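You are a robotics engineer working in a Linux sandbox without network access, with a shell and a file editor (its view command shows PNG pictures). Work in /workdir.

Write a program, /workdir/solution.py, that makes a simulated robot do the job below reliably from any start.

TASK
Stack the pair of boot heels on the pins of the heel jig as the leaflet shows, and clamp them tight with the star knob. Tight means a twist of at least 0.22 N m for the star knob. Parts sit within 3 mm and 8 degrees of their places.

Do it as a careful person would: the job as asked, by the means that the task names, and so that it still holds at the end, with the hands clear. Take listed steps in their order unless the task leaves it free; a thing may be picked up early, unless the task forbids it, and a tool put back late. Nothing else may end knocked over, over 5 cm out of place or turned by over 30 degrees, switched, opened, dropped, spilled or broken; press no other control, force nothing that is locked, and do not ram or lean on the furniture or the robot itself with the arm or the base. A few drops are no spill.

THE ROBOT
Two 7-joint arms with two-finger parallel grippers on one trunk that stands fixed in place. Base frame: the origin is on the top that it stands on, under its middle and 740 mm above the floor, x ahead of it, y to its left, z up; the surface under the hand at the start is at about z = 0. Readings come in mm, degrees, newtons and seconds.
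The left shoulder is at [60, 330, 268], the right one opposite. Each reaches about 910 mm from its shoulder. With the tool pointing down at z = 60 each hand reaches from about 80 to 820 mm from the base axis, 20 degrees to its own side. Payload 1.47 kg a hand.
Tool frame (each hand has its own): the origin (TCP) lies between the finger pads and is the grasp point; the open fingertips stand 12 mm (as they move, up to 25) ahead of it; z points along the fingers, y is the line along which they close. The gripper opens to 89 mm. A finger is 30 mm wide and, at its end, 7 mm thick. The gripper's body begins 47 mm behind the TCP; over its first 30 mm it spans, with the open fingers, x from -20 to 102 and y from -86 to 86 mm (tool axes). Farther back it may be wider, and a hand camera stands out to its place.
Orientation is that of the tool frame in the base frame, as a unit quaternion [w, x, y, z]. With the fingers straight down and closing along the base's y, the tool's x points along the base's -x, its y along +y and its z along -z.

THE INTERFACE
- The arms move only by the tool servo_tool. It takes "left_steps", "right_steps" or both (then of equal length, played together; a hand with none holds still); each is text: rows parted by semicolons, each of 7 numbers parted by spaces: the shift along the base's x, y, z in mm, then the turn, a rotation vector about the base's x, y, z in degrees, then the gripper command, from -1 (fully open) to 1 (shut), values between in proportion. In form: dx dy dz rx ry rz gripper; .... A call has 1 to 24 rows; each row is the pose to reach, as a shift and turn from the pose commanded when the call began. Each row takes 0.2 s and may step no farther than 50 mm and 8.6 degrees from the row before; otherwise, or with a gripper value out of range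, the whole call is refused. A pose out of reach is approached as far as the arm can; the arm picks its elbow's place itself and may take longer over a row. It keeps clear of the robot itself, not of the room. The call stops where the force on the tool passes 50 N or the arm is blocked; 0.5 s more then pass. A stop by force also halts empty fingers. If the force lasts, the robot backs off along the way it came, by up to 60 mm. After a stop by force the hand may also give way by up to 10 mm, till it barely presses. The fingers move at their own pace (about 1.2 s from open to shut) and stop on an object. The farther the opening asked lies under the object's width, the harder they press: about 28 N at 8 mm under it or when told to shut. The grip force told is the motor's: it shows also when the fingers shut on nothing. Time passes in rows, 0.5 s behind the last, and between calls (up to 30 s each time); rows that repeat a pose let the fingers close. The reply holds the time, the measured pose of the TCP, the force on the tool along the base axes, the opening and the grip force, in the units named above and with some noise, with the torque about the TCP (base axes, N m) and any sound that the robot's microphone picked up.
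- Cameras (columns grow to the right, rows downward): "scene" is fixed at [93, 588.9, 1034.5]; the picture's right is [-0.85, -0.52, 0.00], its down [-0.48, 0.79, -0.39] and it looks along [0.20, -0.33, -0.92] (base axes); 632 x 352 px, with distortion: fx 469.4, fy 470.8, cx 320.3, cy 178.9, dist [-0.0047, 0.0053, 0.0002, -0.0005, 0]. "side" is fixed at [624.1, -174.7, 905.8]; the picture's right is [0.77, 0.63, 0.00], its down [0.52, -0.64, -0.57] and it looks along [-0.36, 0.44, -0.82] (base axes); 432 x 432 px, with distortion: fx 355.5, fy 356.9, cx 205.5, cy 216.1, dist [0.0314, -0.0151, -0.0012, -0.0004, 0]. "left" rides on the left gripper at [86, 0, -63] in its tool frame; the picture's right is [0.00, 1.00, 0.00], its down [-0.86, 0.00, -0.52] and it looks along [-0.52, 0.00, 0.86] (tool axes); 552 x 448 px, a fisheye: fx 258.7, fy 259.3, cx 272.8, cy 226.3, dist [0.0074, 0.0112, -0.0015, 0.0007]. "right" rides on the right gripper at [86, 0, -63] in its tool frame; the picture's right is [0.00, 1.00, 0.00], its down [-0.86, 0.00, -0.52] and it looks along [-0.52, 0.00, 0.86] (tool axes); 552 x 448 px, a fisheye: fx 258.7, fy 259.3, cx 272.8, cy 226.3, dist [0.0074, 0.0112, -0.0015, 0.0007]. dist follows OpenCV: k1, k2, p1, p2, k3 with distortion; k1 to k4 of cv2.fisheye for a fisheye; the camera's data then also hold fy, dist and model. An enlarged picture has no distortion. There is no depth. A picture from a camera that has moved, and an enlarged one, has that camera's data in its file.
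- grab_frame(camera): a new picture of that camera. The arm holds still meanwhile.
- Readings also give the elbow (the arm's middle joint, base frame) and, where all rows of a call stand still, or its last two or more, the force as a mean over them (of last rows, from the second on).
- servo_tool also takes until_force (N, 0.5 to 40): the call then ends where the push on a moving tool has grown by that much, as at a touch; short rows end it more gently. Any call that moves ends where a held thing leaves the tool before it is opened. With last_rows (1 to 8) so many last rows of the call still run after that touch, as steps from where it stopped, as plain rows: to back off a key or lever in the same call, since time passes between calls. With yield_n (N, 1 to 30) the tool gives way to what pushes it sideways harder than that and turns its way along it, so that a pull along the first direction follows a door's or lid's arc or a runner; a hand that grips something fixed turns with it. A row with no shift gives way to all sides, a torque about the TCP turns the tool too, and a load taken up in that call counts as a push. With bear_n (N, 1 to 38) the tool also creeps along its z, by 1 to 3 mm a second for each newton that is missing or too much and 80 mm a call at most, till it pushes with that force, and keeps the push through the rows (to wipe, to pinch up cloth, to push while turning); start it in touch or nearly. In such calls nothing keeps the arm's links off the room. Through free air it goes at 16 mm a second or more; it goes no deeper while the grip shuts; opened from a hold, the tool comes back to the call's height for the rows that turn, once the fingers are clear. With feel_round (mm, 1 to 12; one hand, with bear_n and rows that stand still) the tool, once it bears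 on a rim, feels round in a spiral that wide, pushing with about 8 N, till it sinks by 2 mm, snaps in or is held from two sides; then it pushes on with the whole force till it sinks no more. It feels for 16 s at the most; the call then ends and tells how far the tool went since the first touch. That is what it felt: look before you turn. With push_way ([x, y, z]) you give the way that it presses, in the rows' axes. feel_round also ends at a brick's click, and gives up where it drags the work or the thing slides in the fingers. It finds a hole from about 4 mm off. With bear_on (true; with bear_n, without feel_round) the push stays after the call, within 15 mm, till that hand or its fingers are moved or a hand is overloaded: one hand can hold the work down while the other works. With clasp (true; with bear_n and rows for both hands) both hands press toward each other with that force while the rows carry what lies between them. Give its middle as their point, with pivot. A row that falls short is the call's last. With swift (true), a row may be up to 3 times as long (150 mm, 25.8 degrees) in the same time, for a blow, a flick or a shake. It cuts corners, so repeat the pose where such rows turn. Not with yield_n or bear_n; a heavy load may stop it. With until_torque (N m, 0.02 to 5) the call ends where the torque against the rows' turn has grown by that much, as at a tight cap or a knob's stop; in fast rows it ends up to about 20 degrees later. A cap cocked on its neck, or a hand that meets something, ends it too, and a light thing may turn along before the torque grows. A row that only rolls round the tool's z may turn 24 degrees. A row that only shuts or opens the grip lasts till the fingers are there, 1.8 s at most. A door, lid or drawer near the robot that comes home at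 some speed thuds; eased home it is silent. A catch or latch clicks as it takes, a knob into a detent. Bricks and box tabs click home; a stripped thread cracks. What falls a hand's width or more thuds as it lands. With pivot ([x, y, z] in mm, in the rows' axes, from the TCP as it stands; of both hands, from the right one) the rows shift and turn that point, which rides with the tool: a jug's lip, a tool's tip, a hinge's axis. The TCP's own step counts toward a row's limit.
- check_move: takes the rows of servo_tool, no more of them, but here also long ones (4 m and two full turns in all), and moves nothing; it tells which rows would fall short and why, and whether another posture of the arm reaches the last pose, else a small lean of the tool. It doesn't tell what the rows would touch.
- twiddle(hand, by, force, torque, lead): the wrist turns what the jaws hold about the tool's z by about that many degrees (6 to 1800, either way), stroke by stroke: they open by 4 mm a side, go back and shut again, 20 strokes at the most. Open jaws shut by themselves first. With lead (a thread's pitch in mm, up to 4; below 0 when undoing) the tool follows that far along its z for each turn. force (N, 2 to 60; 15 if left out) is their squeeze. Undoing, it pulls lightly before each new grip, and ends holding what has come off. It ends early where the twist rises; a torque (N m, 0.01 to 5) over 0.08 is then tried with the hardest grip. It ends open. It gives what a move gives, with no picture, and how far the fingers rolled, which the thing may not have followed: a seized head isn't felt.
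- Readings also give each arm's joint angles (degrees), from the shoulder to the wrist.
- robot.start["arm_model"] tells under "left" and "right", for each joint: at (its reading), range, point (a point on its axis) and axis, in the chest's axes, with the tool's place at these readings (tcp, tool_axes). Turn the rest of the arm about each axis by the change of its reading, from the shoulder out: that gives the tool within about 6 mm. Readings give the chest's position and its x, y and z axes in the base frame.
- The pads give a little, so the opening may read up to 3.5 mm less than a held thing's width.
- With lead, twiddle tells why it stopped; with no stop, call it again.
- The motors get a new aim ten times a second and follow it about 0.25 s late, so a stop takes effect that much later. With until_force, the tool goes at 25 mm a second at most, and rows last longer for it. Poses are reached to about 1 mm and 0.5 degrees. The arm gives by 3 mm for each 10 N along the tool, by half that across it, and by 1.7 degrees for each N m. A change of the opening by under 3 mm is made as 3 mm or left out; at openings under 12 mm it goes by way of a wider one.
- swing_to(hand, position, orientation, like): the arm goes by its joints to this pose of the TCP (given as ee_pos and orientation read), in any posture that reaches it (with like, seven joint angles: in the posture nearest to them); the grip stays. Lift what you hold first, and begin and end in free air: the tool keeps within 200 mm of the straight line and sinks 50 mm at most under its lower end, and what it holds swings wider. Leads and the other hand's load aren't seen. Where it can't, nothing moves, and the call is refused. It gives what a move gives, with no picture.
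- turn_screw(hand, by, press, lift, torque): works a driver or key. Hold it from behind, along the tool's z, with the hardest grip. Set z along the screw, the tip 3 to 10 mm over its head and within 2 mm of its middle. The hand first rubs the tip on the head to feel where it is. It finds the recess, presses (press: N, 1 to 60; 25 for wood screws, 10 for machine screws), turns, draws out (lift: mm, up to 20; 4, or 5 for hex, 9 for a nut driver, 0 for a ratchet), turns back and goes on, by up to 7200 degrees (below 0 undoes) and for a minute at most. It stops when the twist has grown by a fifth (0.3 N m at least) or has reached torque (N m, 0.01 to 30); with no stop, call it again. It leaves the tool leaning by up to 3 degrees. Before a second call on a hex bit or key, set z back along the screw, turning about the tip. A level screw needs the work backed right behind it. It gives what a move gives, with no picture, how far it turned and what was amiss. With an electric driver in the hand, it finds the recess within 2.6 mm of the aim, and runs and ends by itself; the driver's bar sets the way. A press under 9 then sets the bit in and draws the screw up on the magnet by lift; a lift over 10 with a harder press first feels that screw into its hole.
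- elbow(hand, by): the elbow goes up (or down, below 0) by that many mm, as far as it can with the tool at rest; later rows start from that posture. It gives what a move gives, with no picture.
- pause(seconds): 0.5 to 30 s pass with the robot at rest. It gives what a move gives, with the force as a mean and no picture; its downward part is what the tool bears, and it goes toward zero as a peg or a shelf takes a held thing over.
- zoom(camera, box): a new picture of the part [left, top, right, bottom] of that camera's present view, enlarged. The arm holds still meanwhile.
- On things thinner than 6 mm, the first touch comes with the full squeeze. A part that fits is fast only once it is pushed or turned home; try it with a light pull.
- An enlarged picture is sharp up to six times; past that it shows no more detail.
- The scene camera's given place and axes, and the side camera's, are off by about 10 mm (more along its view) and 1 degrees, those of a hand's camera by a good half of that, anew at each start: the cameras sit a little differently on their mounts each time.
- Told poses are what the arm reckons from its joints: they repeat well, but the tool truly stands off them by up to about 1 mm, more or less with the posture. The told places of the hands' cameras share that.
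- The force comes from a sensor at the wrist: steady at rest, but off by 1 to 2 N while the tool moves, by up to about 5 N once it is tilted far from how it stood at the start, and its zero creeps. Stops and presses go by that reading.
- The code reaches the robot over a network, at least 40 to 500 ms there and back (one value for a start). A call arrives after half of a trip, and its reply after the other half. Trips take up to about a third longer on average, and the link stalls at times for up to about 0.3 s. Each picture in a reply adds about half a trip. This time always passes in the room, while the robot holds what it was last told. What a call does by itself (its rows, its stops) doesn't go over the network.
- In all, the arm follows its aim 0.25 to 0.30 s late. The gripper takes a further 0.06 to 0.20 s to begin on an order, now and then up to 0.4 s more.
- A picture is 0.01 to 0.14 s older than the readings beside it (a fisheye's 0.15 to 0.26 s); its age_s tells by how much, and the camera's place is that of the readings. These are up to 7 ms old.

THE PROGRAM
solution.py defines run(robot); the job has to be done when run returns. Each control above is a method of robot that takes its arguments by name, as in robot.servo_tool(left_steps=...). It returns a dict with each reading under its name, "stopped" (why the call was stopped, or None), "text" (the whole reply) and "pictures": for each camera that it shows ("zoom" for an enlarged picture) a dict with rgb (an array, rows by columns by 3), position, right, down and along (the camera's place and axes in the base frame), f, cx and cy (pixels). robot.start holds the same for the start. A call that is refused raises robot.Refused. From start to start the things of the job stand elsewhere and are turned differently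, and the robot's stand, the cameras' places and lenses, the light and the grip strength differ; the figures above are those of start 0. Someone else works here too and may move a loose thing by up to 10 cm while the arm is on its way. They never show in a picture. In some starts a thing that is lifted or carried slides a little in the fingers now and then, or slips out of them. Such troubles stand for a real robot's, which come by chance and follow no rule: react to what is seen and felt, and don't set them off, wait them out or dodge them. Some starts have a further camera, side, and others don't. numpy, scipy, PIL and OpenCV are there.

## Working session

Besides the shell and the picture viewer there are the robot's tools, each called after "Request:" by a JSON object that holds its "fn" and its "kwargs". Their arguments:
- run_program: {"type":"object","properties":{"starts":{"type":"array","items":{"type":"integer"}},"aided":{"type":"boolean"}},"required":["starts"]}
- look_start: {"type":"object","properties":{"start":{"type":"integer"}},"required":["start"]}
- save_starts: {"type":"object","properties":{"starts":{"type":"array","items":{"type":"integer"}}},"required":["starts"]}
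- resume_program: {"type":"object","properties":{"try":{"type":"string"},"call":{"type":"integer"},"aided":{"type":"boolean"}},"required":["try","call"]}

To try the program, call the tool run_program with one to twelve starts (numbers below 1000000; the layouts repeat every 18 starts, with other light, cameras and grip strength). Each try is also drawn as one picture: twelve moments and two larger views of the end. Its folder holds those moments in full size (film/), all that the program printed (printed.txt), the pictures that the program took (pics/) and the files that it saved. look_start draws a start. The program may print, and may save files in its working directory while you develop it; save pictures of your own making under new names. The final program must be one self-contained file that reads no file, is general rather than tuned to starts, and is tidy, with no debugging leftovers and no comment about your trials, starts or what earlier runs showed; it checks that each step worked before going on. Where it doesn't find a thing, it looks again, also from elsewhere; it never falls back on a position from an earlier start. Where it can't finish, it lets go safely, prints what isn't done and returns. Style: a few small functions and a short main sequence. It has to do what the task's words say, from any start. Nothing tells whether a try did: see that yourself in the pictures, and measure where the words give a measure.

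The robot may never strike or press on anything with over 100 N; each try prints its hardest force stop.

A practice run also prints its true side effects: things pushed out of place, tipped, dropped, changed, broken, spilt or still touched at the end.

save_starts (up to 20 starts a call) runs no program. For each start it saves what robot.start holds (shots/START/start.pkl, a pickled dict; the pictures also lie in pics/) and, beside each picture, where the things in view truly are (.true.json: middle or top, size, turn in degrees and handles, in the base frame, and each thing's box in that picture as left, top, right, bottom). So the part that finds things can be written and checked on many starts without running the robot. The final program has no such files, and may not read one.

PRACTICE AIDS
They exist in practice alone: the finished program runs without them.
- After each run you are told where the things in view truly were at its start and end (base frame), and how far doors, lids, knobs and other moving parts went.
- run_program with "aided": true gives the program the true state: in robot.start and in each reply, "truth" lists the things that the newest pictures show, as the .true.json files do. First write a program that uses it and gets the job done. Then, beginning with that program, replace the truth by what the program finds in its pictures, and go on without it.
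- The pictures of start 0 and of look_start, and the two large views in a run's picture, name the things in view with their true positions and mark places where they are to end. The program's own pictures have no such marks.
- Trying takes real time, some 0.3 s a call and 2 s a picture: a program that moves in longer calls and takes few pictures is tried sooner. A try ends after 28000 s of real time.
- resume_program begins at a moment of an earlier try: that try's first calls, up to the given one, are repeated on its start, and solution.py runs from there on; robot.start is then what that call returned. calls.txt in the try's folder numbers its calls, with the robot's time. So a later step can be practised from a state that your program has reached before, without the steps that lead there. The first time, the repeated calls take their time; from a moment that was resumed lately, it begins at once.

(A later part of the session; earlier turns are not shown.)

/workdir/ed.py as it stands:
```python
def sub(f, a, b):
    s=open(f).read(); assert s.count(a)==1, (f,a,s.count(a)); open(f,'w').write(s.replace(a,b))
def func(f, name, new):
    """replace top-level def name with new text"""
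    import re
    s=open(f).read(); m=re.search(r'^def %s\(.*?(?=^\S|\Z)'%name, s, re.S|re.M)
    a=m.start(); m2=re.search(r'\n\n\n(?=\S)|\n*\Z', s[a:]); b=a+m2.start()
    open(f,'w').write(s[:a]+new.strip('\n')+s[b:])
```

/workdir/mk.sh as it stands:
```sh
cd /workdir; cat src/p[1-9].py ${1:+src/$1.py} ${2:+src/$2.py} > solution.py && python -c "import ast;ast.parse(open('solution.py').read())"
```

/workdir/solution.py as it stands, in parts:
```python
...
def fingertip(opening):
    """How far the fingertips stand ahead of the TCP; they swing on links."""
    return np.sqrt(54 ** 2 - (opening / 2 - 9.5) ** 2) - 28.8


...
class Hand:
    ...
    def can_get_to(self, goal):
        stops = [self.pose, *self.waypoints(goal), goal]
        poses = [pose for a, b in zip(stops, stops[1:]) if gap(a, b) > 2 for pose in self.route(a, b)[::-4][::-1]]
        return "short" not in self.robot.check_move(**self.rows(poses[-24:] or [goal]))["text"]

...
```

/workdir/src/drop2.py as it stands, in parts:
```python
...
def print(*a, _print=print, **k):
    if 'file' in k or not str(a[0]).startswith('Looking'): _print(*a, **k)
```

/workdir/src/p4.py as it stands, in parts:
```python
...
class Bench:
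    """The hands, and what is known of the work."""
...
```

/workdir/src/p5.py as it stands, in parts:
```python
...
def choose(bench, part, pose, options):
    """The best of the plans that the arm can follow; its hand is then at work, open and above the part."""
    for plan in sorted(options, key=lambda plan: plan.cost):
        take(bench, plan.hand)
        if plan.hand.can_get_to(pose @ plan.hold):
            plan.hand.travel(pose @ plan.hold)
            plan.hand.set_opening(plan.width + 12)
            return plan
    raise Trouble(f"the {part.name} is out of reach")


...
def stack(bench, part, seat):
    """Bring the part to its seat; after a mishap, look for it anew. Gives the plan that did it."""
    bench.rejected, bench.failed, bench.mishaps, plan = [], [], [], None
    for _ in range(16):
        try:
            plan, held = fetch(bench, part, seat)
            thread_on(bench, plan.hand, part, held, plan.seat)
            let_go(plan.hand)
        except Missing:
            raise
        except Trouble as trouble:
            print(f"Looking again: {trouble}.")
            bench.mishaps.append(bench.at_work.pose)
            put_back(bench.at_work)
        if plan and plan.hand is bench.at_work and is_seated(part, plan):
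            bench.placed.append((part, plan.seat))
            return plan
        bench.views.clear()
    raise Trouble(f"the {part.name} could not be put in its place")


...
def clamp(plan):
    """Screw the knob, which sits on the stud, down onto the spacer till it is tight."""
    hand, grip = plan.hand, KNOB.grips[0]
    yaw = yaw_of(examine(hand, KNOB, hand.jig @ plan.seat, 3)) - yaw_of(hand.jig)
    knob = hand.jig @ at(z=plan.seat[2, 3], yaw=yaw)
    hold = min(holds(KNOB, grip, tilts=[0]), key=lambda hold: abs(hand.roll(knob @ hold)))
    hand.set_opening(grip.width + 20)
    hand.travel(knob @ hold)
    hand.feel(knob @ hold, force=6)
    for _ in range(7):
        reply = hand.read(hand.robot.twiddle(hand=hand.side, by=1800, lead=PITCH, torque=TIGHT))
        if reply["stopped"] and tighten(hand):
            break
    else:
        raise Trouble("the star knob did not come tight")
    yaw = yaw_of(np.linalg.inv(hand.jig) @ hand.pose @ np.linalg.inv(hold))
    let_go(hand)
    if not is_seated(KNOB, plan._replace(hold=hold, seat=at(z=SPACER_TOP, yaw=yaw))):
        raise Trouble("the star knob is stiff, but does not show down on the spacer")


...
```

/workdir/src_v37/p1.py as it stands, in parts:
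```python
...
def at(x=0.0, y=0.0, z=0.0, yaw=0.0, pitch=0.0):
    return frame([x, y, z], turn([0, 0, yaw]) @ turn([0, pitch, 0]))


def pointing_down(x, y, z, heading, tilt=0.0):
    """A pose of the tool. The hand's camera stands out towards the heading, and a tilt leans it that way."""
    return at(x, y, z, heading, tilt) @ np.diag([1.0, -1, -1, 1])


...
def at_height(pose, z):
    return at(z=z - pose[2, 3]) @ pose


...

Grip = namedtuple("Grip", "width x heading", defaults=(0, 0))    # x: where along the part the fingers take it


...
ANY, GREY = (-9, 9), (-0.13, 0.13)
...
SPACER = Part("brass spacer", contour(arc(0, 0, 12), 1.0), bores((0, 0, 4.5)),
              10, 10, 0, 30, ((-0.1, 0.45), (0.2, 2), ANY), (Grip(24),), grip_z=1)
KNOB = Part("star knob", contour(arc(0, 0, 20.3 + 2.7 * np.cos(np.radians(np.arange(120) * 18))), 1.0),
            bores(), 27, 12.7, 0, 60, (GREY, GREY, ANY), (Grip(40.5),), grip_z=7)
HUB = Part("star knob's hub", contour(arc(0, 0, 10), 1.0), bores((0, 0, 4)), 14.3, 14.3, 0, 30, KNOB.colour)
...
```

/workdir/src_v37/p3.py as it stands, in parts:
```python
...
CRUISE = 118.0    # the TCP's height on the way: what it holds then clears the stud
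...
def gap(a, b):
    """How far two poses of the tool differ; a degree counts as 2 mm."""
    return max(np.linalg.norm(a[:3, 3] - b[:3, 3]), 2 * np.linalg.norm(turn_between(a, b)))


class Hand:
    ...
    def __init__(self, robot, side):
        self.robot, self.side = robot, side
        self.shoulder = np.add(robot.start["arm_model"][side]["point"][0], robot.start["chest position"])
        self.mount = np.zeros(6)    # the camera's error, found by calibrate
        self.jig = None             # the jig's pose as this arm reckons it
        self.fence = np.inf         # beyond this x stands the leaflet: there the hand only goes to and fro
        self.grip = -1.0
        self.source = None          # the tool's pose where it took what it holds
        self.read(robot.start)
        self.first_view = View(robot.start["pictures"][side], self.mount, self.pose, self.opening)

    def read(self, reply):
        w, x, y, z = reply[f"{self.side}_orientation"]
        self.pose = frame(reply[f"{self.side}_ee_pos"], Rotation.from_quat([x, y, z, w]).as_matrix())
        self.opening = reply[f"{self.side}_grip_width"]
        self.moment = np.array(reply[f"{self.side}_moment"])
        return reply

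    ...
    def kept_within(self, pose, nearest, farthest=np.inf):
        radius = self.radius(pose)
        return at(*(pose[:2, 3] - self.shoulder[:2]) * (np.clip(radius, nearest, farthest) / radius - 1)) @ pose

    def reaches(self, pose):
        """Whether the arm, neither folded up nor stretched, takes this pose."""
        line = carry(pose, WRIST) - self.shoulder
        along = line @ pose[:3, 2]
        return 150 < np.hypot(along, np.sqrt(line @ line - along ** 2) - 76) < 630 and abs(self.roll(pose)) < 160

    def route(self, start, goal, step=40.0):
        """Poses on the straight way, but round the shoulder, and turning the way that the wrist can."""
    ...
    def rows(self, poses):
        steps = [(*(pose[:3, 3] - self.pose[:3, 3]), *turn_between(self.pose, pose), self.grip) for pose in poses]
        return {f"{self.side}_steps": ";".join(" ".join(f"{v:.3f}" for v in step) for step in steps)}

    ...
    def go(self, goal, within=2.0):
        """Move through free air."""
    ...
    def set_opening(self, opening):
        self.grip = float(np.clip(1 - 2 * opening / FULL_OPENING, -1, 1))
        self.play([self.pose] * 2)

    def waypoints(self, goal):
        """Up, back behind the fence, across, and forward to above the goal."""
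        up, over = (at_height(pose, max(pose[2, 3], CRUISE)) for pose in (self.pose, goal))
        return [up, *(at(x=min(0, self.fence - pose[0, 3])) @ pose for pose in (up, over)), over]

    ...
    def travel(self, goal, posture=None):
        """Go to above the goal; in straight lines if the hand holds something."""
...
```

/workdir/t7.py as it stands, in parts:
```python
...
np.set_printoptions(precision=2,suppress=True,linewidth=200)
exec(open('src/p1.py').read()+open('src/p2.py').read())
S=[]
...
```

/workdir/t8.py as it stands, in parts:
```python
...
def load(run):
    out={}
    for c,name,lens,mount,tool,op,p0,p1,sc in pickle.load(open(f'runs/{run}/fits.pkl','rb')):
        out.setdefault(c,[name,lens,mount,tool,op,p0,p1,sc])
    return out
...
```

```bash
cd /workdir && cat src/resume2.py; echo ----; cat src/dbg.py; echo ----; cat src/reach.py | head -60; ls runs/044_start101/pics | sed -n 60,130p | tr '\n' ' '
```

```text
def _resume(robot):
    import re
    run, count = open('/workdir/resume.txt').read().split()[:2]
    start = pickle.load(open('/workdir/shots/0/start.pkl', 'rb'))
    pics = {side: robot.grab_frame(camera=side)['pictures'][side] for side in ('left', 'right')}
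    start.update(robot.pause(seconds=0.5)); start['pictures'] = pics
    class R:
        def __getattr__(s, k): return start if k == 'start' else getattr(robot, k)
    bench = Bench(R())
    bench.hands[0].jig = at(*map(float, run.split(',')))
    bench.jig, bench.at_work = bench.hands[0].jig, min(bench.hands, key=lambda h: h.pose[2, 3])
    for h in bench.hands: h.fence = bench.jig[0, 3] + 100
    steps, z = [], JIG_TOP
    for part in LIFTS:
        steps += [(part, at(0, y, z)) for y in HEEL_Y.values()]
        z += part.height
    steps += [(PLATE, at(z=z, yaw=90)), (SPACER, at(z=z + PLATE.height)), (KNOB, at(z=STUD_TOP - LEAD_IN))]
    bench.placed = steps[:int(count)]
    calibrate(bench.hands[0], bench.uppermost(), bench.jig); bench.jig = bench.hands[0].jig
    return bench, steps[int(count):]
_look0 = look_in_hand
def look_in_hand(hand, part, held):
    r = _look0(hand, part, held); _p('    F', hand.last[hand.side + '_ft_force'], hand.moment); return r
def _run(robot):
    bench, steps = _resume(robot)
    more = int(open('/workdir/resume.txt').read().split()[2])
    for part, seat in steps[:more]:
        plan = stack(bench, part, seat)
    if more >= len(steps): clamp(plan)
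----


# ---- debugging hooks
import pickle, traceback, io
np.set_printoptions(precision=2, suppress=True, linewidth=220)
_LOG, _OUT, _T = [], open('dbg.txt', 'w'), [0.0, 0]
_E, _M = [0], []
def _p(*a):
    print('%3d %5.0f' % (_T[1], _T[0]), *a, file=_OUT, flush=True)
def _d(a, b):
    d = np.linalg.inv(a) @ b
    return np.r_[d[:3, 3], Rotation.from_matrix(d[:3, :3]).as_rotvec(degrees=True)]
def _wrap(name, after):
    f = globals()[name]
    def g(*a, **k):
        try:
            r = f(*a, **k)
        except Trouble as t:
            _p('  !!', name, t); raise
        after(r, *a, **k); return r
    globals()[name] = g
def _fit(r, view, pieces, pose, doubt, **k):
    im = np.ascontiguousarray(view.lens['rgb'][:, :, ::-1]); pts = visible_edges(view, pieces, r.pose)[0]
    for q in view.pixels(carry(r.pose, pts)): cv2.circle(im, (int(q[0] * 4), int(q[1] * 4)), 3, (0, 255, 0), -1, cv2.LINE_AA, 2)
    cv2.putText(im, '%d %s %.2f' % (_T[1], pieces[0][0].name[:6], r.score), (4, 30), 0, 1, (0, 255, 255), 2)
    if _LOG and _LOG[-1][0] == _T[1] and _LOG[-1][8] > r.score: return
    if _LOG and _LOG[-1][0] == _T[1]: _LOG.pop()
    cv2.imwrite('fit_%03d.jpg' % _T[1], im)
    _LOG.append((_T[1], pieces[0][0].name, dict(view.lens, rgb=cv2.imencode('.png', view.lens['rgb'])[1]), view.mount.copy(), view.tool, view.opening, pose, r.pose, r.score))
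    _T.append(r.score)
_wrap('fit', _fit)
_wrap('calibrate', lambda r, h, *a: _p('cal', h.side, h.mount, h.jig[:2, 3], round(yaw_of(h.jig), 2)))
_wrap('survey', lambda r, b: _p('survey', list(b.views)))
_wrap('find', lambda r, b, part, *a: _p('FIND', part.name, '%.2f' % r.score, r.pose[:3, 3], round(yaw_of(r.pose))))
_wrap('choose', lambda r, b, part, pose, *a: _p('  plan', r.hand.side, 'cost %.0f' % r.cost, 'w', r.width, 'head', round(yaw_of(pose @ r.hold)), 'tilt', round(lean_of(r.hold)), 'seat', round(yaw_of(r.seat @ r.hold))))
_wrap('examine', lambda r, h, part, pose, reach: _p('  exam %.2f' % _T[-1], r[:3, 3], _d(pose, r), 'lean %.0f' % lean_of(r)))
_wrap('sight_jig', lambda r, b, h: _p('  jig %.2f' % _T[-1], _d(h.jig, r)))
_wrap('is_seated', lambda r, part, plan: _p('  seated', r, '%.2f' % _T[-1], _d(plan.hand.jig @ plan.seat, _LOG[-1][7])))
_wrap('tighten', lambda r, h: _p('  TWIST', r, np.array(_M[-30:])[::-1][:next(k for k, m in enumerate(_M[::-1]) if m > 50)][::-1]))
_wrap('fetch', lambda *a: 0)
_wrap('turn_up', lambda r, b, *a: _p('  TURNED'))
_wrap('fallen_poses', lambda r, b, part, place: _p('  FALLEN?', place[:3, 3], [('%.2f L%.0f w%.0f' % (s.score, np.degrees(np.arccos(s.pose[2, 2])), np.degrees(np.arctan2(s.pose[1, 2], s.pose[0, 2])))) for s in r[:4]]))
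_wrap('thread_on', lambda *a: 0)
_wrap('clamp', lambda *a: _p('DONE'))
_wrap('grasp', lambda r, part, pose, plan: _p('  grasp w', plan.hand.opening))
_wrap('look_in_hand', lambda r, h, part, held: _p('  inhand %.2f' % _T[-1], _d(held, r), 'w', h.opening))
_feel, _read = Hand.feel, Hand.read
def _rd(self, reply):
    self.last = reply; _T[0] = reply['time_s']
    if 'strokes' in reply: _M.append(99)
    _M.append(reply[self.side + '_moment'][2])
    if 'strokes' in reply: _p('    twiddle', reply['fingers rolled'], reply[self.side + '_ee_pos'])
    _E[0] = max(_E[0], reply['left_elbow'][1])
    if reply['stopped']: _p('    stopped:', reply['stopped'][:150])
    for k in reply:
        if 'sound' in k or 'heard' in k: _p('    ', k, reply[k])
    return _read(self, reply)
def _fl(self, goal, *a, **k):
    r = _feel(self, goal, *a, **k); _p('  feel left', self.pose[:3, 3] - goal[:3, 3], 'F', np.array(self.last[self.side + '_ft_force'])); return r
Hand.read, Hand.feel = _rd, _fl
_run = run
class _Count:
    def __init__(s, r): s._r = r
    def __getattr__(s, n):
        f = getattr(s._r, n)
        if n in ('start', 'Refused'): return f
        def g(**k):
            _T[1] += 1
            try: return f(**k)
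            except s._r.Refused as e:
                _p('    refused', n, str(e)[:200]); raise
        return g
def run(robot):
    try:
        _run(_Count(robot))
    except Exception:
        _p(traceback.format_exc()); print(traceback.format_exc()[-300:])
    _p('END max left elbow', _E[0])
    pickle.dump(_LOG, open('fits.pkl', 'wb'))
----


def _run(robot):
    import re, collections
    bench = Bench(robot)
    r, l = bench.hands
    out = []
    for hand, other, targets in ((r, l, [(90, 181), (110, 220), (150, 260), (200, 290), (70, 60), (92, -201), (135, -225), (190, -280)]),):
        other.park()
        hand.travel(pointing_down(300, 0, 118, 0))
        for x, y in targets:
            _p('target', x, y)
            for tilt in (-20, 0, 12, 21, 30):
                line = ''
                for heading in range(-180, 180, 45):
                    goal = pointing_down(x, y, 5, heading, tilt) @ at(z=-24)
                    stops = [hand.pose, *hand.waypoints(goal), goal]
                    poses = [pose for a, b in zip(stops, stops[1:]) if gap(a, b) > 2 for pose in hand.route(a, b)[::-4][::-1]]
                    text = robot.check_move(**hand.rows(poses[-24:]))['text']
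                    ok = 'short' not in text
                    out.append((x, y, tilt, heading, ok, hand.reaches(goal), goal, text))
                    line += ' %s%s' % ('Y' if ok else '.', 'r' if hand.reaches(goal) else ' ')
                _p('%4d' % tilt, line)
    pickle.dump(out, open('reach.pkl', 'wb'))
1019_right.png 1021_right.json 1021_right.png 1023_right.json 1023_right.png 1025_right.json 1025_right.png 1027_right.json 1027_right.png 102_zoom.json 102_zoom.png 1031_zoom.json 1031_zoom.png 1039_zoom.json 1039_zoom.png 1042_zoom.json 1042_zoom.png 105_zoom.json 105_zoom.png 117_zoom.json 117_zoom.png 121_zoom.json 121_zoom.png 131_zoom.json 131_zoom.png 138_zoom.json 138_zoom.png 143_zoom.json 143_zoom.png 153_zoom.json 153_zoom.png 156_zoom.json 156_zoom.png 166_zoom.json 166_zoom.png 173_zoom.json 173_zoom.png 178_zoom.json 178_zoom.png 185_zoom.json 185_zoom.png 189_zoom.json 189_zoom.png 198_zoom.json 198_zoom.png 205_zoom.json 205_zoom.png 209_zoom.json 209_zoom.png 219_zoom.json 219_zoom.png 222_zoom.json 222_zoom.png 232_zoom.json 232_zoom.png 239_zoom.json 239_zoom.png 242_zoom.json 242_zoom.png 254_zoom.json 254_zoom.png 257_zoom.json 257_zoom.png 267_zoom.json 267_zoom.png 273_zoom.json 273_zoom.png 278_zoom.json 278_zoom.png 285_zoom.json 285_zoom.png 
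```

```bash
cd /workdir && cat > src/reach2.py <<'EOF'


def _run(robot):
    start = pickle.load(open('/workdir/shots/0/start.pkl', 'rb'))
    pics = {side: robot.grab_frame(camera=side)['pictures'][side] for side in ('left', 'right')}
    start.update(robot.pause(seconds=0.5)); start['pictures'] = pics
    _p(start['text'][:1500])
    class R:
        def __getattr__(s, k): return start if k == 'start' else getattr(robot, k)
    bench = Bench(R())
    r, l = bench.hands
    out = []
    r.travel(pointing_down(250, 100, 118, 0))
    r.set_opening(36)
    for x, y in [(67, 239)]:
        _p('target', x, y)
        for tilt in (-45, -35, -20, 0, 12, 26, 35, 45):
            line = ''
            for heading in range(-180, 180, 30):
                goal = pointing_down(x, y, 1 + 15 * abs(np.sin(np.radians(tilt))), heading, tilt) @ at(z=-24)
                stops = [r.pose, *r.waypoints(goal), goal]
                poses = [pose for a, b in zip(stops, stops[1:]) if gap(a, b) > 2 for pose in r.route(a, b)[::-4][::-1]]
                text = robot.check_move(**r.rows(poses[-24:]))['text']
                ok = 'short' not in text
                out.append((x, y, tilt, heading, ok, r.reaches(goal), goal, text))
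                line += ' %s%s' % ('Y' if ok else '.', 'r' if r.reaches(goal) else ' ')
            _p('%4d' % tilt, line)
    pickle.dump(out, open('reach.pkl', 'wb'))
EOF
sh mk.sh dbg reach2
```

```text
(no output)
```

Request:
{"fn": "resume_program", "kwargs": {"try": "044_start101", "call": 349}}

```text
start 101: the program ran to its end; ended at 626 s after 101 calls; force stops 0; side effects: none; picture: runs/045_start101/film.png
truly, at the start (base frame, mm): rubber top piece middle [460.0, 394.0, 25.0], turned -99.0 degrees; rubber top piece middle [163.0, -102.0, 25.0], turned -116.0 degrees; dark leather lift middle [359.0, 311.0, 24.0], turned -93.0 degrees; dark leather lift middle [208.0, -22.0, 24.0], turned -119.0 degrees; pale leather lift middle [368.0, 403.0, 24.0], turned -96.0 degrees; pale leather lift middle [243.0, -147.0, 24.0], turned -119.0 degrees; fibre seat lift middle [450.0, 302.0, 24.0], turned -96.0 degrees; fibre seat lift middle [288.0, -67.0, 24.0], turned -122.0 degrees; press plate middle [437.0, 154.0, 18.0], turned -96.0 degrees; brass spacer middle [126.0, 201.0, 5.0], turned -66.0 degrees; star knob middle [466.0, -26.0, 14.0], turned -96.0 degrees; lift board middle [409.0, 353.0, 11.0], turned -96.0 degrees; lift board middle [225.0, -84.0, 11.0], turned -119.0 degrees; wooden block middle [437.0, 154.0, 7.0], turned -96.0 degrees; heel leaflet middle [632.0, 90.0, 133.0], turned -90.0 degrees
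truly, at the end (base frame, mm): rubber top piece middle [319.0, 133.0, 15.0], turned -90.0 degrees; rubber top piece middle [319.0, 47.0, 15.0], turned -90.0 degrees; dark leather lift middle [319.0, 133.0, 22.0], turned -90.0 degrees; dark leather lift middle [319.0, 47.0, 22.0], turned -90.0 degrees; pale leather lift middle [318.0, 133.0, 28.0], turned -90.0 degrees; fibre seat lift middle [318.0, 133.0, 34.0], turned -90.0 degrees; fibre seat lift middle [318.0, 47.0, 34.0], turned -90.0 degrees; press plate middle [319.0, 90.0, 41.0], turned -90.0 degrees; brass spacer middle [67.0, 239.0, 5.0], turned -63.0 degrees; star knob middle [466.0, -26.0, 14.0], turned -96.0 degrees; lift board middle [225.0, -84.0, 11.0], turned -119.0 degrees; wooden block middle [437.0, 154.0, 7.0], turned -96.0 degrees; lift board middle [409.0, 353.0, 11.0], turned -96.0 degrees; heel leaflet middle [632.0, 90.0, 133.0], turned -90.0 degrees; eyelet die middle [261.0, -302.0, 22.0], turned 90.0 degrees; hook punch middle [315.0, -302.0, 31.0], turned 90.0 degrees
```

```bash
cd /workdir && cat runs/045_start101/dbg.txt; python - <<'EOF'
import pickle
for o in pickle.load(open('runs/045_start101/reach.pkl','rb')):
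    if o[2] in (0,26,45,-35) and o[3] in (-120,-60,0,60,90): print(o[2:6], o[7][:420].replace('\n',' | '))
EOF
```

```text
  3     0 time_s: 585.2
left_ee_pos: [359.8, 330.2, 520.1]
left_orientation: [0.001, 1.0, -0.002, 0.002]
left_ft_force: [0.7, -0.4, 0.0]
left_mean force: [0.5, -0.32, -0.12]
left_moment: [0.06, 0.08, 0.0]
left_grip_width: 61.4
left_grasp_force: 0.1
left_joint angles: [-14.9, -22.3, 9.2, 88.4, 3.9, 113.4, -4.9]
left_elbow: [1.2, 306.0, 559.0]
right_ee_pos: [279.9, 159.9, 289.9]
right_orientation: [0.0, 0.866, -0.5, 0.001]
right_ft_force: [-0.4, -0.1, -1.1]
right_mean force: [-0.35, 0.14, -1.13]
right_moment: [0.01, -0.07, -0.02]
right_grip_width: 89.0
right_grasp_force: 0.1
right_joint angles: [68.5, 11.6, -3.0, 92.4, 0.6, 76.1, 125.4]
right_elbow: [103.1, -228.0, 545.0]
chest position: [-0.2, 0.1, 268.0]
chest axes: [[1.0, 0.0, 0.0], [0.0, 1.0, 0.0], [0.0, 0.0, 1.0]]
  5   590 target 67 239
 17   590  -45  .r .r .  .  .  .r .r .r .r .r .r .r
 29   590  -35  .r .r .  .  .  .r .r .r .r .r .r .r
 41   590  -20  .r .r .r .  .r .r .r .r .r .r .r .r
 53   590    0  .r .r .r .  .r .r .r .r .r .r .r .r
 65   590   12  .r .r .r .  .r .r .r .r .r .r .r .r
 77   590   26  .r .r .r .  .r .r .r .r .r .r .r .r
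 89   590   35  .r .r .r .  .r .r .r .r .  .  .  .r
101   590   45  .r .r .r Y  Yr .r .r .r .  .  .  .r
101   590 END max left elbow 306.0
(-35, -120, False, np.False_) right hand would fall short: row 6, 7, 8, 9, 10, 11 (row 6: the arm would meet the other arm; short by 9.0 mm and 10.0 degrees; no clear posture reaches the last pose from here)
(-35, -60, False, np.False_) right hand would fall short: row 3, 4, 5 (row 3: the arm would meet the other arm; short by 72.0 mm and 20.0 degrees; no clear posture reaches the last pose from here)
(-35, 0, False, np.True_) right hand would fall short: row 2, 3 (row 2: the arm would meet the other arm; short by 141.0 mm and 20.0 degrees; no clear posture reaches the last pose from here)
(-35, 60, False, np.True_) right hand would fall short: row 4, 5 (row 4: the arm would meet the other arm; short by 51.0 mm and 15.0 degrees; no clear posture reaches the last pose from here; it does with the tool turned by [6.0, 11.0, 9.0] degrees about the base axes)
(-35, 90, False, np.True_) right hand would fall short: row 5, 6 (row 5: the arm would meet the other arm; short by 50.0 mm and 22.0 degrees; no clear posture reaches the last pose from here; it does with the tool turned by [0.0, 12.0, 9.0] degrees about the base axes)
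(0, -120, False, np.True_) right hand would fall short: row 5, 6, 7, 8, 9, 10 (row 5: the arm would meet the other arm; short by 3.0 mm and 3.0 degrees; no clear posture reaches the last pose from here; it does with the tool turned by [15.0, 26.0, 0.0] degrees about the base axes)
(0, -60, False, np.True_) right hand would fall short: row 2, 3, 4 (row 2: the arm would meet the other arm; short by 5.0 mm and 1.0 degrees; no clear posture reaches the last pose from here; it does with the tool turned by [26.0, 15.0, 0.0] degrees about the base axes)
(0, 0, False, np.True_) right hand would fall short: row 2, 3 (row 2: the arm would meet the other arm; short by 98.0 mm and 0.0 degrees; no clear posture reaches the last pose from here)
(0, 60, False, np.True_) right hand would fall short: row 2, 3, 4 (row 2: the arm would meet the other arm; short by 7.0 mm and 2.0 degrees; no clear posture reaches the last pose from here; it does with the tool turned by [29.0, 8.0, 0.0] degrees about the base axes)
(0, 90, False, np.True_) right hand would fall short: row 3, 4, 5 (row 3: the arm would meet the other arm; short by 40.0 mm and 16.0 degrees; no clear posture reaches the last pose from here)
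(26, -120, False, np.True_) right hand would fall short: row 5, 6, 7, 8, 9, 10 (row 5: the arm would meet the other arm; short by 19.0 mm and 20.0 degrees; another posture of the arm reaches the last pose)
(26, -60, False, np.True_) right hand would fall short: row 3, 4 (row 3: the arm would meet the other arm; short by 61.0 mm and 19.0 degrees; another posture of the arm reaches the last pose)
(26, 0, False, np.True_) right hand would fall short: row 2, 3 (row 2: the arm would meet the other arm; short by 71.0 mm and 9.0 degrees; no clear posture reaches the last pose from here)
(26, 60, False, np.True_) right hand would fall short: row 2, 3, 4 (row 2: the arm would meet the other arm; short by 26.0 mm and 7.0 degrees; no clear posture reaches the last pose from here)
(26, 90, False, np.True_) right hand would fall short: row 2, 3, 4, 5 (row 2: the arm would meet the other arm; short by 15.0 mm and 6.0 degrees; no clear posture reaches the last pose from here)
(45, -120, False, np.True_) right hand would fall short: row 5, 6, 7, 8, 9, 10, 11 (row 5: the arm would meet the other arm; short by 9.0 mm and 10.0 degrees; no clear posture reaches the last pose from here; it does with the tool turned by [-13.0, 8.0, 0.0] degrees about the base axes)
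(45, -60, True, np.True_) every row is in reach
(45, 0, False, np.True_) right hand would fall short: row 2, 3 (row 2: the arm would meet the other arm; short by 15.0 mm and 3.0 degrees; no clear posture reaches the last pose from here)
(45, 60, False, np.False_) right hand would fall short: row 3, 4, 5 (row 3: the arm would meet the other arm; short by 34.0 mm and 11.0 degrees; no clear posture reaches the last pose from here)
(45, 90, False, np.False_) right hand would fall short: row 3, 4, 5, 6 (row 3: the arm would meet the other arm; short by 36.0 mm and 15.0 degrees; no clear posture reaches the last pose from here)
```

```bash
cd /workdir && cp -r src src_v44 && cat ed.py && python - <<'EOF'
from ed import *
sub('src/p3.py' if 'def waypoints' in open('src/p3.py').read() else 'src/p2.py', '''    def waypoints(self, goal):
        """Up, back behind the fence, across, and forward to above the goal."""
        up, over = (at_height(pose, max(pose[2, 3], CRUISE)) for pose in (self.pose, goal))
''', '''    def raised(self, pose):
        """The pose at cruising height: straight above, or aslant where the other arm's column stands close."""
        return self.other.kept_within(at_height(pose, max(pose[2, 3], CRUISE)), 160)

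    def waypoints(self, goal):
        """Up, back behind the fence, across, and forward to above the goal."""
        up, over = self.raised(self.pose), self.raised(goal)
''')
EOF
grep -n "CRUISE\|self.source = None\|self.at_work = self.hands" src/p[1-5].py
```

```text
def sub(f, a, b):
    s=open(f).read(); assert s.count(a)==1, (f,a,s.count(a)); open(f,'w').write(s.replace(a,b))
def func(f, name, new):
    """replace top-level def name with new text"""
    import re
    s=open(f).read(); m=re.search(r'^def %s\(.*?(?=^\S|\Z)'%name, s, re.S|re.M)
    a=m.start(); m2=re.search(r'\n\n\n(?=\S)|\n*\Z', s[a:]); b=a+m2.start()
    open(f,'w').write(s[:a]+new.strip('\n')+s[b:])
src/p3.py:6:CRUISE = 118.0    # the TCP's height on the way: what it holds then clears the stud
src/p3.py:25:        self.source = None          # the tool's pose where it took what it holds
src/p3.py:111:        return self.other.kept_within(at_height(pose, max(pose[2, 3], CRUISE)), 160)
src/p4.py:15:        self.at_work = self.hands[1]
src/p5.py:60:            if usable and cost < np.inf and hand.reaches(tool) and hand.reaches(at_height(tool, CRUISE)):
src/p5.py:110:    hand.go(at_height(pose @ above, CRUISE))
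src/p5.py:165:    hand.go(at_height(hand.pose, max(CRUISE, hand.pose[2, 3])))
```

```bash
cd /workdir && python - <<'EOF'
from ed import *
sub('src/p3.py', '''        self.mount = np.zeros(6)    # the camera's error''', '''        self.other = None           # the robot's other hand
        self.mount = np.zeros(6)    # the camera's error''')
sub('src/p4.py', '''        self.at_work = self.hands[1]
''', '''        self.hands[0].other, self.hands[1].other = self.hands[::-1]
        self.at_work = self.hands[1]
''')
sub('src/p5.py', 'hand.reaches(at_height(tool, CRUISE))', 'hand.reaches(hand.raised(tool))')
sub('src/p5.py', 'hand.go(at_height(pose @ above, CRUISE))', 'hand.go(hand.raised(pose @ above))')
sub('src/p5.py', 'hand.go(at_height(hand.pose, max(CRUISE, hand.pose[2, 3])))', 'hand.go(hand.raised(hand.pose))')
EOF
cat > src/reach2.py <<'EOF'


def _run(robot):
    start = pickle.load(open('/workdir/shots/0/start.pkl', 'rb'))
    pics = {side: robot.grab_frame(camera=side)['pictures'][side] for side in ('left', 'right')}
    start.update(robot.pause(seconds=0.5)); start['pictures'] = pics
    class R:
        def __getattr__(s, k): return start if k == 'start' else getattr(robot, k)
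    bench = Bench(R())
    r, l = bench.hands
    out = []
    r.travel(pointing_down(250, 100, 118, 0))
    r.set_opening(36)
    pts = [(67, 239)] + [(60 + rad * np.cos(np.radians(b)), 330 + rad * np.sin(np.radians(b))) for rad, b in ((80, -90), (80, -50), (100, -50), (100, -115), (100, -20), (120, -70))]
    for x, y in pts:
        _p('target', x, y)
        for tilt in (-55, -45, 0, 17, 26):
            line = ''
            for heading in range(-180, 180, 30):
                goal = pointing_down(x, y, 1 + 15 * abs(np.sin(np.radians(tilt))), heading, tilt) @ at(z=-24)
                if not r.reaches(goal) or (tilt < 0) != (30 <= heading):
                    line += '  '; continue
                stops = [r.pose, *r.waypoints(goal), goal]
                poses = [pose for a, b in zip(stops, stops[1:]) if gap(a, b) > 2 for pose in r.route(a, b)[::-4][::-1]]
                text = robot.check_move(**r.rows(poses[-24:]))['text']
                ok = 'short' not in text
                out.append((x, y, tilt, heading, ok, len(poses), goal, text))
                line += ' %s' % ('Y' if ok else 'p' if 'another posture' in text else '.')
            _p('%4d' % tilt, line)
    pickle.dump(out, open('reach.pkl', 'wb'))
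EOF
sh mk.sh dbg reach2
```

```text
(no output)
```

Request:
{"fn": "resume_program", "kwargs": {"try": "044_start101", "call": 349}}

```text
start 101: the program ran to its end; ended at 662 s after 201 calls; force stops 0; side effects: none; picture: runs/046_start101/film.png
truly, at the start (base frame, mm): rubber top piece middle [460.0, 394.0, 25.0], turned -99.0 degrees; rubber top piece middle [163.0, -102.0, 25.0], turned -116.0 degrees; dark leather lift middle [359.0, 311.0, 24.0], turned -93.0 degrees; dark leather lift middle [208.0, -22.0, 24.0], turned -119.0 degrees; pale leather lift middle [368.0, 403.0, 24.0], turned -96.0 degrees; pale leather lift middle [243.0, -147.0, 24.0], turned -119.0 degrees; fibre seat lift middle [450.0, 302.0, 24.0], turned -96.0 degrees; fibre seat lift middle [288.0, -67.0, 24.0], turned -122.0 degrees; press plate middle [437.0, 154.0, 18.0], turned -96.0 degrees; brass spacer middle [126.0, 201.0, 5.0], turned -66.0 degrees; star knob middle [466.0, -26.0, 14.0], turned -96.0 degrees; lift board middle [409.0, 353.0, 11.0], turned -96.0 degrees; lift board middle [225.0, -84.0, 11.0], turned -119.0 degrees; wooden block middle [437.0, 154.0, 7.0], turned -96.0 degrees; heel leaflet middle [632.0, 90.0, 133.0], turned -90.0 degrees
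truly, at the end (base frame, mm): rubber top piece middle [319.0, 133.0, 15.0], turned -90.0 degrees; rubber top piece middle [319.0, 47.0, 15.0], turned -90.0 degrees; dark leather lift middle [319.0, 133.0, 22.0], turned -90.0 degrees; dark leather lift middle [319.0, 47.0, 22.0], turned -90.0 degrees; pale leather lift middle [318.0, 133.0, 28.0], turned -90.0 degrees; pale leather lift middle [318.0, 47.0, 28.0], turned -90.0 degrees; fibre seat lift middle [318.0, 133.0, 34.0], turned -90.0 degrees; fibre seat lift middle [318.0, 47.0, 34.0], turned -90.0 degrees; press plate middle [319.0, 90.0, 41.0], turned -90.0 degrees; brass spacer middle [67.0, 239.0, 5.0], turned -63.0 degrees; star knob middle [466.0, -26.0, 14.0], turned -96.0 degrees; lift board middle [225.0, -84.0, 11.0], turned -119.0 degrees; wooden block middle [437.0, 154.0, 7.0], turned -96.0 degrees; lift board middle [409.0, 353.0, 11.0], turned -96.0 degrees; heel leaflet middle [632.0, 90.0, 133.0], turned -90.0 degrees; eyelet die middle [261.0, -302.0, 22.0], turned 90.0 degrees
```

```bash
cd /workdir && cat runs/046_start101/dbg.txt; python - <<'EOF'
import pickle
for o in pickle.load(open('runs/046_start101/reach.pkl','rb')):
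    if o[2] in (26,) and o[3] in (-120,-60,-30): print(round(o[0]),round(o[1]),o[2:6], o[7][:320].replace('\n',' | '))
EOF
```

```text
  5   590 target 67 239
 10   590  -55                p . Y Y Y
 15   590  -45                . p Y p p
 21   590    0  . . .   . . .          
 27   590   17  . . p   . . .          
 33   590   26  . . p   Y . .          
 33   590 target 60.00000000000001 250.0
 38   590  -55                . . Y Y .
 43   590  -45                . . Y p .
 49   590    0  . . .   . . .          
 55   590   17  . . .   . . .          
 61   590   26  . . .   . . .          
 61   590 target 111.42300877492315 268.71644455048175
 66   590  -55                . . . Y .
 71   590  -45                . . . Y .
 77   590    0  . . .   . . .          
 83   590   17  . . .   . . .          
 89   590   26  . . .   Y . .          
 89   590 target 124.27876096865394 253.3955556881022
 94   590  -55                . Y Y Y Y
 99   590  -45                . Y Y Y Y
105   590    0  . . .   . . .          
111   590   17  . . .   Y Y .          
117   590   26  . . .   Y Y Y          
117   590 target 17.73817382593007 239.369221296335
122   590  -55                p p . Y .
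127   590  -45                p p . p .
133   590    0  . . .   . . .          
139   590   17  . . p   . . .          
145   590   26  . p p   Y . .          
145   590 target 153.96926207859084 295.7979856674331
150   590  -55                . . . Y Y
155   590  -45                . . . Y Y
161   590    0  . . .   . . .          
167   590   17  . . .   Y Y Y          
173   590   26  . . .   Y Y Y          
173   590 target 101.04241719908026 217.23688550569102
178   590  -55                p . Y Y Y
183   590  -45                Y . Y Y Y
189   590    0  . . .   . . .          
195   590   17  . . p   Y Y .          
201   590   26  . . p   Y Y Y          
201   590 END max left elbow 306.0
67 239 (26, -120, False, 10) right hand would fall short: row 7 (row 7: the arm would meet the other arm; short by 19.0 mm and 290.0 degrees; another posture of the arm reaches the last pose)
67 239 (26, -60, True, 4) every row is in reach
67 239 (26, -30, False, 3) right hand would fall short: row 3 (row 3: the arm would meet the robot's body; short by 8.0 mm and 0.0 degrees; no clear posture reaches the last pose from here)
60 250 (26, -120, False, 10) right hand would fall short: row 7, 10 (row 7: the arm would meet the other arm; short by 20.0 mm and 288.0 degrees; no clear posture reaches the last pose from here)
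60 250 (26, -60, False, 4) right hand would fall short: row 4 (row 4: the arm would meet the robot's body; short by 9.0 mm and 0.0 degrees; no clear posture reaches the last pose from here)
60 250 (26, -30, False, 3) right hand would fall short: row 3 (row 3: the arm would meet the robot's body; short by 29.0 mm and 0.0 degrees; no clear posture reaches the last pose from here)
111 269 (26, -120, False, 10) right hand would fall short: row 7, 8, 9, 10 (row 7: the arm would meet the robot's body; short by 1.0 mm and 29.0 degrees; no clear posture reaches the last pose from here)
111 269 (26, -60, True, 4) every row is in reach
111 269 (26, -30, False, 3) right hand would fall short: row 3 (row 3: the arm would meet the robot's body; short by 31.0 mm and 0.0 degrees; no clear posture reaches the last pose from here)
124 253 (26, -120, False, 10) right hand would fall short: row 7, 8, 9, 10 (row 7: the arm would meet the robot's body; short by 1.0 mm and 29.0 degrees; no clear posture reaches the last pose from here)
124 253 (26, -60, True, 4) every row is in reach
124 253 (26, -30, True, 3) every row is in reach
18 239 (26, -120, False, 10) right hand would fall short: row 5, 6, 7, 8, 9, 10 (row 5: the arm would meet the other arm; short by 29.0 mm and 26.0 degrees; another posture of the arm reaches the last pose)
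18 239 (26, -60, True, 4) every row is in reach
18 239 (26, -30, False, 3) right hand would fall short: row 3 (row 3: the arm would meet the other arm; short by 102.0 mm and 0.0 degrees; no clear posture reaches the last pose from here)
154 296 (26, -120, False, 10) right hand would fall short: row 7, 8, 9, 10 (row 7: the arm would meet the robot's body; short by 2.0 mm and 31.0 degrees; no clear posture reaches the last pose from here)
154 296 (26, -60, True, 4) every row is in reach
154 296 (26, -30, True, 3) every row is in reach
101 217 (26, -120, False, 10) right hand would fall short: row 7, 8, 9, 10 (row 7: the arm would meet the robot's body; short by 2.0 mm and 32.0 degrees; another posture of the arm reaches the last pose)
101 217 (26, -60, True, 4) every row is in reach
101 217 (26, -30, True, 3) every row is in reach
```

```bash
cd /workdir && for d in runs/03[0-9]_* runs/04[0-4]_*; do if grep -q "Looking again" $d/printed.txt 2>/dev/null; then echo "$d: $(grep -h 'Looking again' $d/printed.txt | sed 's/Looking again: //' | sort | uniq -c | sort -rn | head -3 | tr -s ' ' | tr '\n' ';' | cut -c1-170)"; fi; done; echo; grep -h "not where it was seen" runs/0[2-4]*/printed.txt | sort | uniq -c
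```

```text
runs/031_start56:  1 the brass spacer is not where it was seen.;
runs/031_start59:  1 the left arm stopped: stopped in row 4 (left hand): the held thing left the tool; the commanded pose is now the measured one.;
runs/031_start60:  1 the star knob is not where it was seen.;
runs/032_start59:  1 the right arm stopped: stopped in row 6 (right hand): the held thing left the tool; the commanded pose is now the measured one.;
runs/032_start68:  1 the pale leather lift does not show between the fingers.;
runs/036_start12:  10 the star knob had fallen over.; 6 test drop.;
runs/036_start16:  4 test drop.; 1 the brass spacer is not where it was seen.; 1 the brass spacer had fallen over.;
runs/036_start3:  7 something is in the way beside the star knob.; 6 test drop.; 2 the star knob had fallen over.;
runs/036_start59:  6 something is in the way beside the press plate.; 3 something is in the way above the press plate.; 2 test drop.;
runs/037_start10:  3 test drop.; 2 the right arm stopped: stopped in row 4 (right hand): the held thing left the tool; the commanded pose is now the measured one.; 1 the brass spacer is no
runs/037_start12:  4 test drop.; 1 the star knob had fallen over.; 1 something is in the way beside the brass spacer.;
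runs/037_start16:  4 test drop.; 3 the star knob had fallen over.;
runs/037_start3:  4 test drop.; 2 something is in the way above the brass spacer.; 1 something is in the way above the press plate.;
runs/037_start59:  5 the star knob had fallen over.; 3 test drop.; 2 the star knob is not where it was seen.;
runs/037_start7:  4 test drop.; 3 the star knob had fallen over.; 1 the star knob is not where it was seen.;
runs/038_start81:  1 the star knob is not where it was seen.;
runs/039_start94:  8 the pale leather lift is not where it was seen.; 2 the right arm stopped: stopped in row 4 (right hand): the held thing left the tool; the commanded pose is now the me
runs/039_start95:  1 the brass spacer is not where it was seen.;
runs/040_start94:  6 the pale leather lift is not where it was seen.; 4 the left arm stopped: stopped (left hand): the arm was blocked (forearm on something outside); the commanded pose is
runs/041_start94:  1 the fingers missed the pale leather lift.;
runs/044_start101:  15 the brass spacer is out of reach.; 1 the brass spacer is not where it was seen.;
runs/044_start104:  1 the brass spacer is not where it was seen.;

     13 Looking again: the brass spacer is not where it was seen.
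      2 Looking again: the dark leather lift is not where it was seen.
     14 Looking again: the pale leather lift is not where it was seen.
      8 Looking again: the star knob is not where it was seen.
      1 Trying again: the brass spacer is not where it was seen.
      4 Trying again: the press plate is not where it was seen.
```

```bash
cd /workdir && echo "318.5,90 9 3" > resume.txt && sh mk.sh dbg resume2
```

```text
(no output)
```

Request:
{"fn": "resume_program", "kwargs": {"try": "044_start101", "call": 349}}

```text
start 101: the program ran to its end; ended at 2477 s after 1020 calls; force stops 0; side effects: none; picture: runs/047_start101/film.png
truly, at the start (base frame, mm): rubber top piece middle [460.0, 394.0, 25.0], turned -99.0 degrees; rubber top piece middle [163.0, -102.0, 25.0], turned -116.0 degrees; dark leather lift middle [359.0, 311.0, 24.0], turned -93.0 degrees; dark leather lift middle [208.0, -22.0, 24.0], turned -119.0 degrees; pale leather lift middle [368.0, 403.0, 24.0], turned -96.0 degrees; pale leather lift middle [243.0, -147.0, 24.0], turned -119.0 degrees; fibre seat lift middle [450.0, 302.0, 24.0], turned -96.0 degrees; fibre seat lift middle [288.0, -67.0, 24.0], turned -122.0 degrees; press plate middle [437.0, 154.0, 18.0], turned -96.0 degrees; brass spacer middle [126.0, 201.0, 5.0], turned -66.0 degrees; star knob middle [466.0, -26.0, 14.0], turned -96.0 degrees; lift board middle [409.0, 353.0, 11.0], turned -96.0 degrees; lift board middle [225.0, -84.0, 11.0], turned -119.0 degrees; wooden block middle [437.0, 154.0, 7.0], turned -96.0 degrees; heel leaflet middle [632.0, 90.0, 133.0], turned -90.0 degrees
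truly, at the end (base frame, mm): rubber top piece middle [319.0, 133.0, 15.0], turned -90.0 degrees; rubber top piece middle [319.0, 47.0, 15.0], turned -90.0 degrees; dark leather lift middle [319.0, 133.0, 22.0], turned -90.0 degrees; dark leather lift middle [319.0, 47.0, 22.0], turned -90.0 degrees; pale leather lift middle [318.0, 133.0, 28.0], turned -90.0 degrees; pale leather lift middle [318.0, 47.0, 28.0], turned -90.0 degrees; fibre seat lift middle [318.0, 133.0, 34.0], turned -90.0 degrees; fibre seat lift middle [318.0, 47.0, 34.0], turned -90.0 degrees; press plate middle [319.0, 90.0, 41.0], turned -90.0 degrees; brass spacer middle [67.0, 239.0, 5.0], turned -63.0 degrees; star knob middle [466.0, -26.0, 14.0], turned -96.0 degrees; eyelet punch middle [315.0, -434.0, 31.0], turned 90.0 degrees; hook punch middle [315.0, -390.0, 31.0], turned 90.0 degrees; hook die middle [261.0, -434.0, 20.0], turned 90.0 degrees; eyelet die middle [261.0, -390.0, 22.0], turned 90.0 degrees; eyelet punch middle [315.0, -346.0, 31.0], turned 90.0 degrees
Looking again: the brass spacer is out of reach.
Looking again: the brass spacer is not where it was seen.
Looking again: the brass spacer is not where it was seen.
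Looking again: the brass spacer is not where it was seen.
Looking again: the brass spacer is not where it was seen.
in g
    r = f(*a, **k)
  File "solution.py", line 904, in fetch
    seen = find(bench, part, seat)
  File "solution.py", line 1091, in g
    r = f(*a, **k)
  File "solution.py", line 745, in find
    raise Missing(f"the {part.name} was not found")
<run_path>.Missing: the brass spacer was not found
```

```bash
cd /workdir && cut -c1-200 runs/047_start101/dbg.txt | head -70; ls runs/047_start101 | head -30 | tr '\n' ' '
```

```text
 18   607 cal right [ 5.14  0.14 -1.86  0.3   0.64 -0.26] [319.96  90.91] -0.23
 32   631 survey ['right']
 32   631 FIND brass spacer 0.90 [ 68.   239.87   0.  ] 15
 92   631   !! choose the brass spacer is out of reach
 92   631   !! fetch the brass spacer is out of reach
107   682 survey ['right']
119   701   FALLEN? [329.9 159.6   0. ] []
135   731 cal left [-0.78  1.63  5.16  0.23  0.39  0.24] [318.46  89.81] -0.21
141   742 survey ['right', 'left']
153   761   FALLEN? [322.   283.33   0.  ] []
166   788   FALLEN? [329.9 159.6   0. ] []
180   818 survey ['right']
180   818 FIND brass spacer 0.67 [ 258.   -342.03    0.  ] 15
183   828   plan right cost 90 w 24 head 15 tilt 6 seat 60
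185   829   !! examine the brass spacer is not where it was seen
185   829   !! fetch the brass spacer is not where it was seen
201   862 survey ['right']
213   882   FALLEN? [ 262.61 -346.35   21.56] []
225   906   FALLEN? [ 317.09 -389.64   44.09] []
237   930   FALLEN? [ 317.09 -302.52   44.13] []
249   955   FALLEN? [ 260.7 -341.5    0. ] []
256   970 survey ['right', 'left']
269   993   FALLEN? [ 262.61 -346.35   21.56] []
281  1017   FALLEN? [ 317.09 -389.64   44.09] []
293  1042   FALLEN? [ 317.09 -302.52   44.13] []
305  1066   FALLEN? [ 260.7 -341.5    0. ] []
319  1095 survey ['right']
319  1095 FIND brass spacer 0.63 [ 317.05 -389.85   43.97] 0
322  1105   plan right cost 24 w 24 head 60 tilt 0 seat 60
324  1107   !! examine the brass spacer is not where it was seen
324  1107   !! fetch the brass spacer is not where it was seen
340  1140 survey ['right']
352  1159   FALLEN? [ 316.55 -302.29   44.25] []
364  1183   FALLEN? [ 263.04 -346.02   21.86] []
376  1207   FALLEN? [ 262.98 -434.08   21.68] []
388  1232   FALLEN? [ 317.  -389.5    0. ] []
395  1248 survey ['right', 'left']
408  1271   FALLEN? [ 316.55 -302.29   44.25] []
420  1295   FALLEN? [ 263.04 -346.02   21.86] []
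432  1319   FALLEN? [ 262.98 -434.08   21.68] []
444  1344   FALLEN? [ 317.  -389.5    0. ] []
458  1372 survey ['right']
458  1372 FIND brass spacer 0.55 [ 317.65 -301.94   38.06] 0
461  1381   plan right cost 60 w 24 head -60 tilt 0 seat 60
463  1383   !! examine the brass spacer is not where it was seen
463  1383   !! fetch the brass spacer is not where it was seen
479  1413 survey ['right']
491  1432   FALLEN? [ 263.25 -346.05   22.1 ] []
503  1455   FALLEN? [ 316.19 -390.75   41.6 ] []
515  1479   FALLEN? [ 316.13 -302.3    44.63] []
527  1502   FALLEN? [ 317.  -302.1    0. ] []
534  1518 survey ['right', 'left']
547  1541   FALLEN? [ 263.25 -346.05   22.1 ] []
559  1565   FALLEN? [ 316.19 -390.75   41.6 ] []
571  1589   FALLEN? [ 316.13 -302.3    44.63] []
583  1612   FALLEN? [ 317.  -302.1    0. ] []
597  1642 survey ['right']
597  1642 FIND brass spacer 0.57 [ 264.18 -434.1    25.07] 0
600  1651   plan right cost 60 w 24 head -90 tilt 0 seat 60
602  1652   !! examine the brass spacer is not where it was seen
602  1652   !! fetch the brass spacer is not where it was seen
618  1684 survey ['right']
630  1703   FALLEN? [ 262.8  -346.39   22.58] []
642  1728   FALLEN? [ 316.94 -391.02   42.05] []
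654  1752   FALLEN? [ 316.94 -301.55   42.05] []
666  1776   FALLEN? [ 263.7 -434.5    0. ] []
673  1791 survey ['right', 'left']
686  1814   FALLEN? [ 262.8  -346.39   22.58] []
698  1838   FALLEN? [ 316.94 -391.02   42.05] []
710  1862   FALLEN? [ 316.94 -301.55   42.05] []
calls.txt dbg.txt film film.png fit_006.jpg fit_009.jpg fit_012.jpg fit_015.jpg fit_018.jpg fit_1008.jpg fit_1020.jpg fit_119.jpg fit_123.jpg fit_126.jpg fit_129.jpg fit_132.jpg fit_135.jpg fit_153.jpg fit_166.jpg fit_185.jpg fit_213.jpg fit_225.jpg fit_237.jpg fit_249.jpg fit_269.jpg fit_281.jpg fit_293.jpg fit_305.jpg fit_324.jpg fit_352.jpg 
```

```bash
cd /workdir && python - <<'EOF'
from ed import *
sub('src/p1.py', '''Grip = namedtuple("Grip", "width x heading", defaults=(0, 0))    # x: where along the part the fingers take it
''', '''Grip = namedtuple("Grip", "width x heading tilts", defaults=(0, 0, (0, 6, 12, 17, 21, 26)))    # x: along the part
LEANING_BACK = (-50,)    # the tilt that reaches a thing at the foot of an arm's column
''')
sub('src/p1.py', '''              10, 10, 0, 30, ((-0.1, 0.45), (0.2, 2), ANY), (Grip(24),), grip_z=1)''',
 '''              10, 10, 0, 30, ((-0.1, 0.45), (0.2, 2), ANY), (Grip(24), Grip(24, tilts=LEANING_BACK)), grip_z=1)''')
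sub('src/p1.py', '''(GREY, GREY, ANY), (Grip(40.5),), grip_z=7)''', '''(GREY, GREY, ANY), (Grip(40.5), Grip(40.5, tilts=LEANING_BACK)), grip_z=7)''')
func('src/p5.py', 'holds', '''
def holds(part, grip):
    """The tool's poses on the part for this grip: every heading that suits it, upright or tilted.

    Leaning back, the fingers take it with their lower corners."""
    return [pointing_down(grip.x, 0, part.grip_z + 15 * np.sin(np.radians(max(tilt, 0))), grip.heading + heading, tilt)
            @ at(x=15 * (tilt < 0), z=-fingertip(grip.width))
            for heading in np.arange(0, 360, min(part.symmetry, 180)) for tilt in grip.tilts]
''')
sub('src/p5.py', '''        if plan.hand.can_get_to(pose @ plan.hold):
            plan.hand.travel(pose @ plan.hold)
            plan.hand.set_opening(plan.width + 12)
''', '''        if abs(plan.hand.opening - plan.width - 12) > 2:
            plan.hand.set_opening(plan.width + 12)
        if plan.hand.can_get_to(pose @ plan.hold):
            plan.hand.travel(pose @ plan.hold)
''')
sub('src/p5.py', "    hand, grip = plan.hand, KNOB.grips[0]\n", "    hand, grip = plan.hand, KNOB.grips[0]._replace(tilts=[0])\n")
sub('src/p5.py', "holds(KNOB, grip, tilts=[0])", "holds(KNOB, grip)")
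EOF
sh mk.sh && awk 'length>120' solution.py; sh mk.sh dbg resume2
```

```text
(no output)
```

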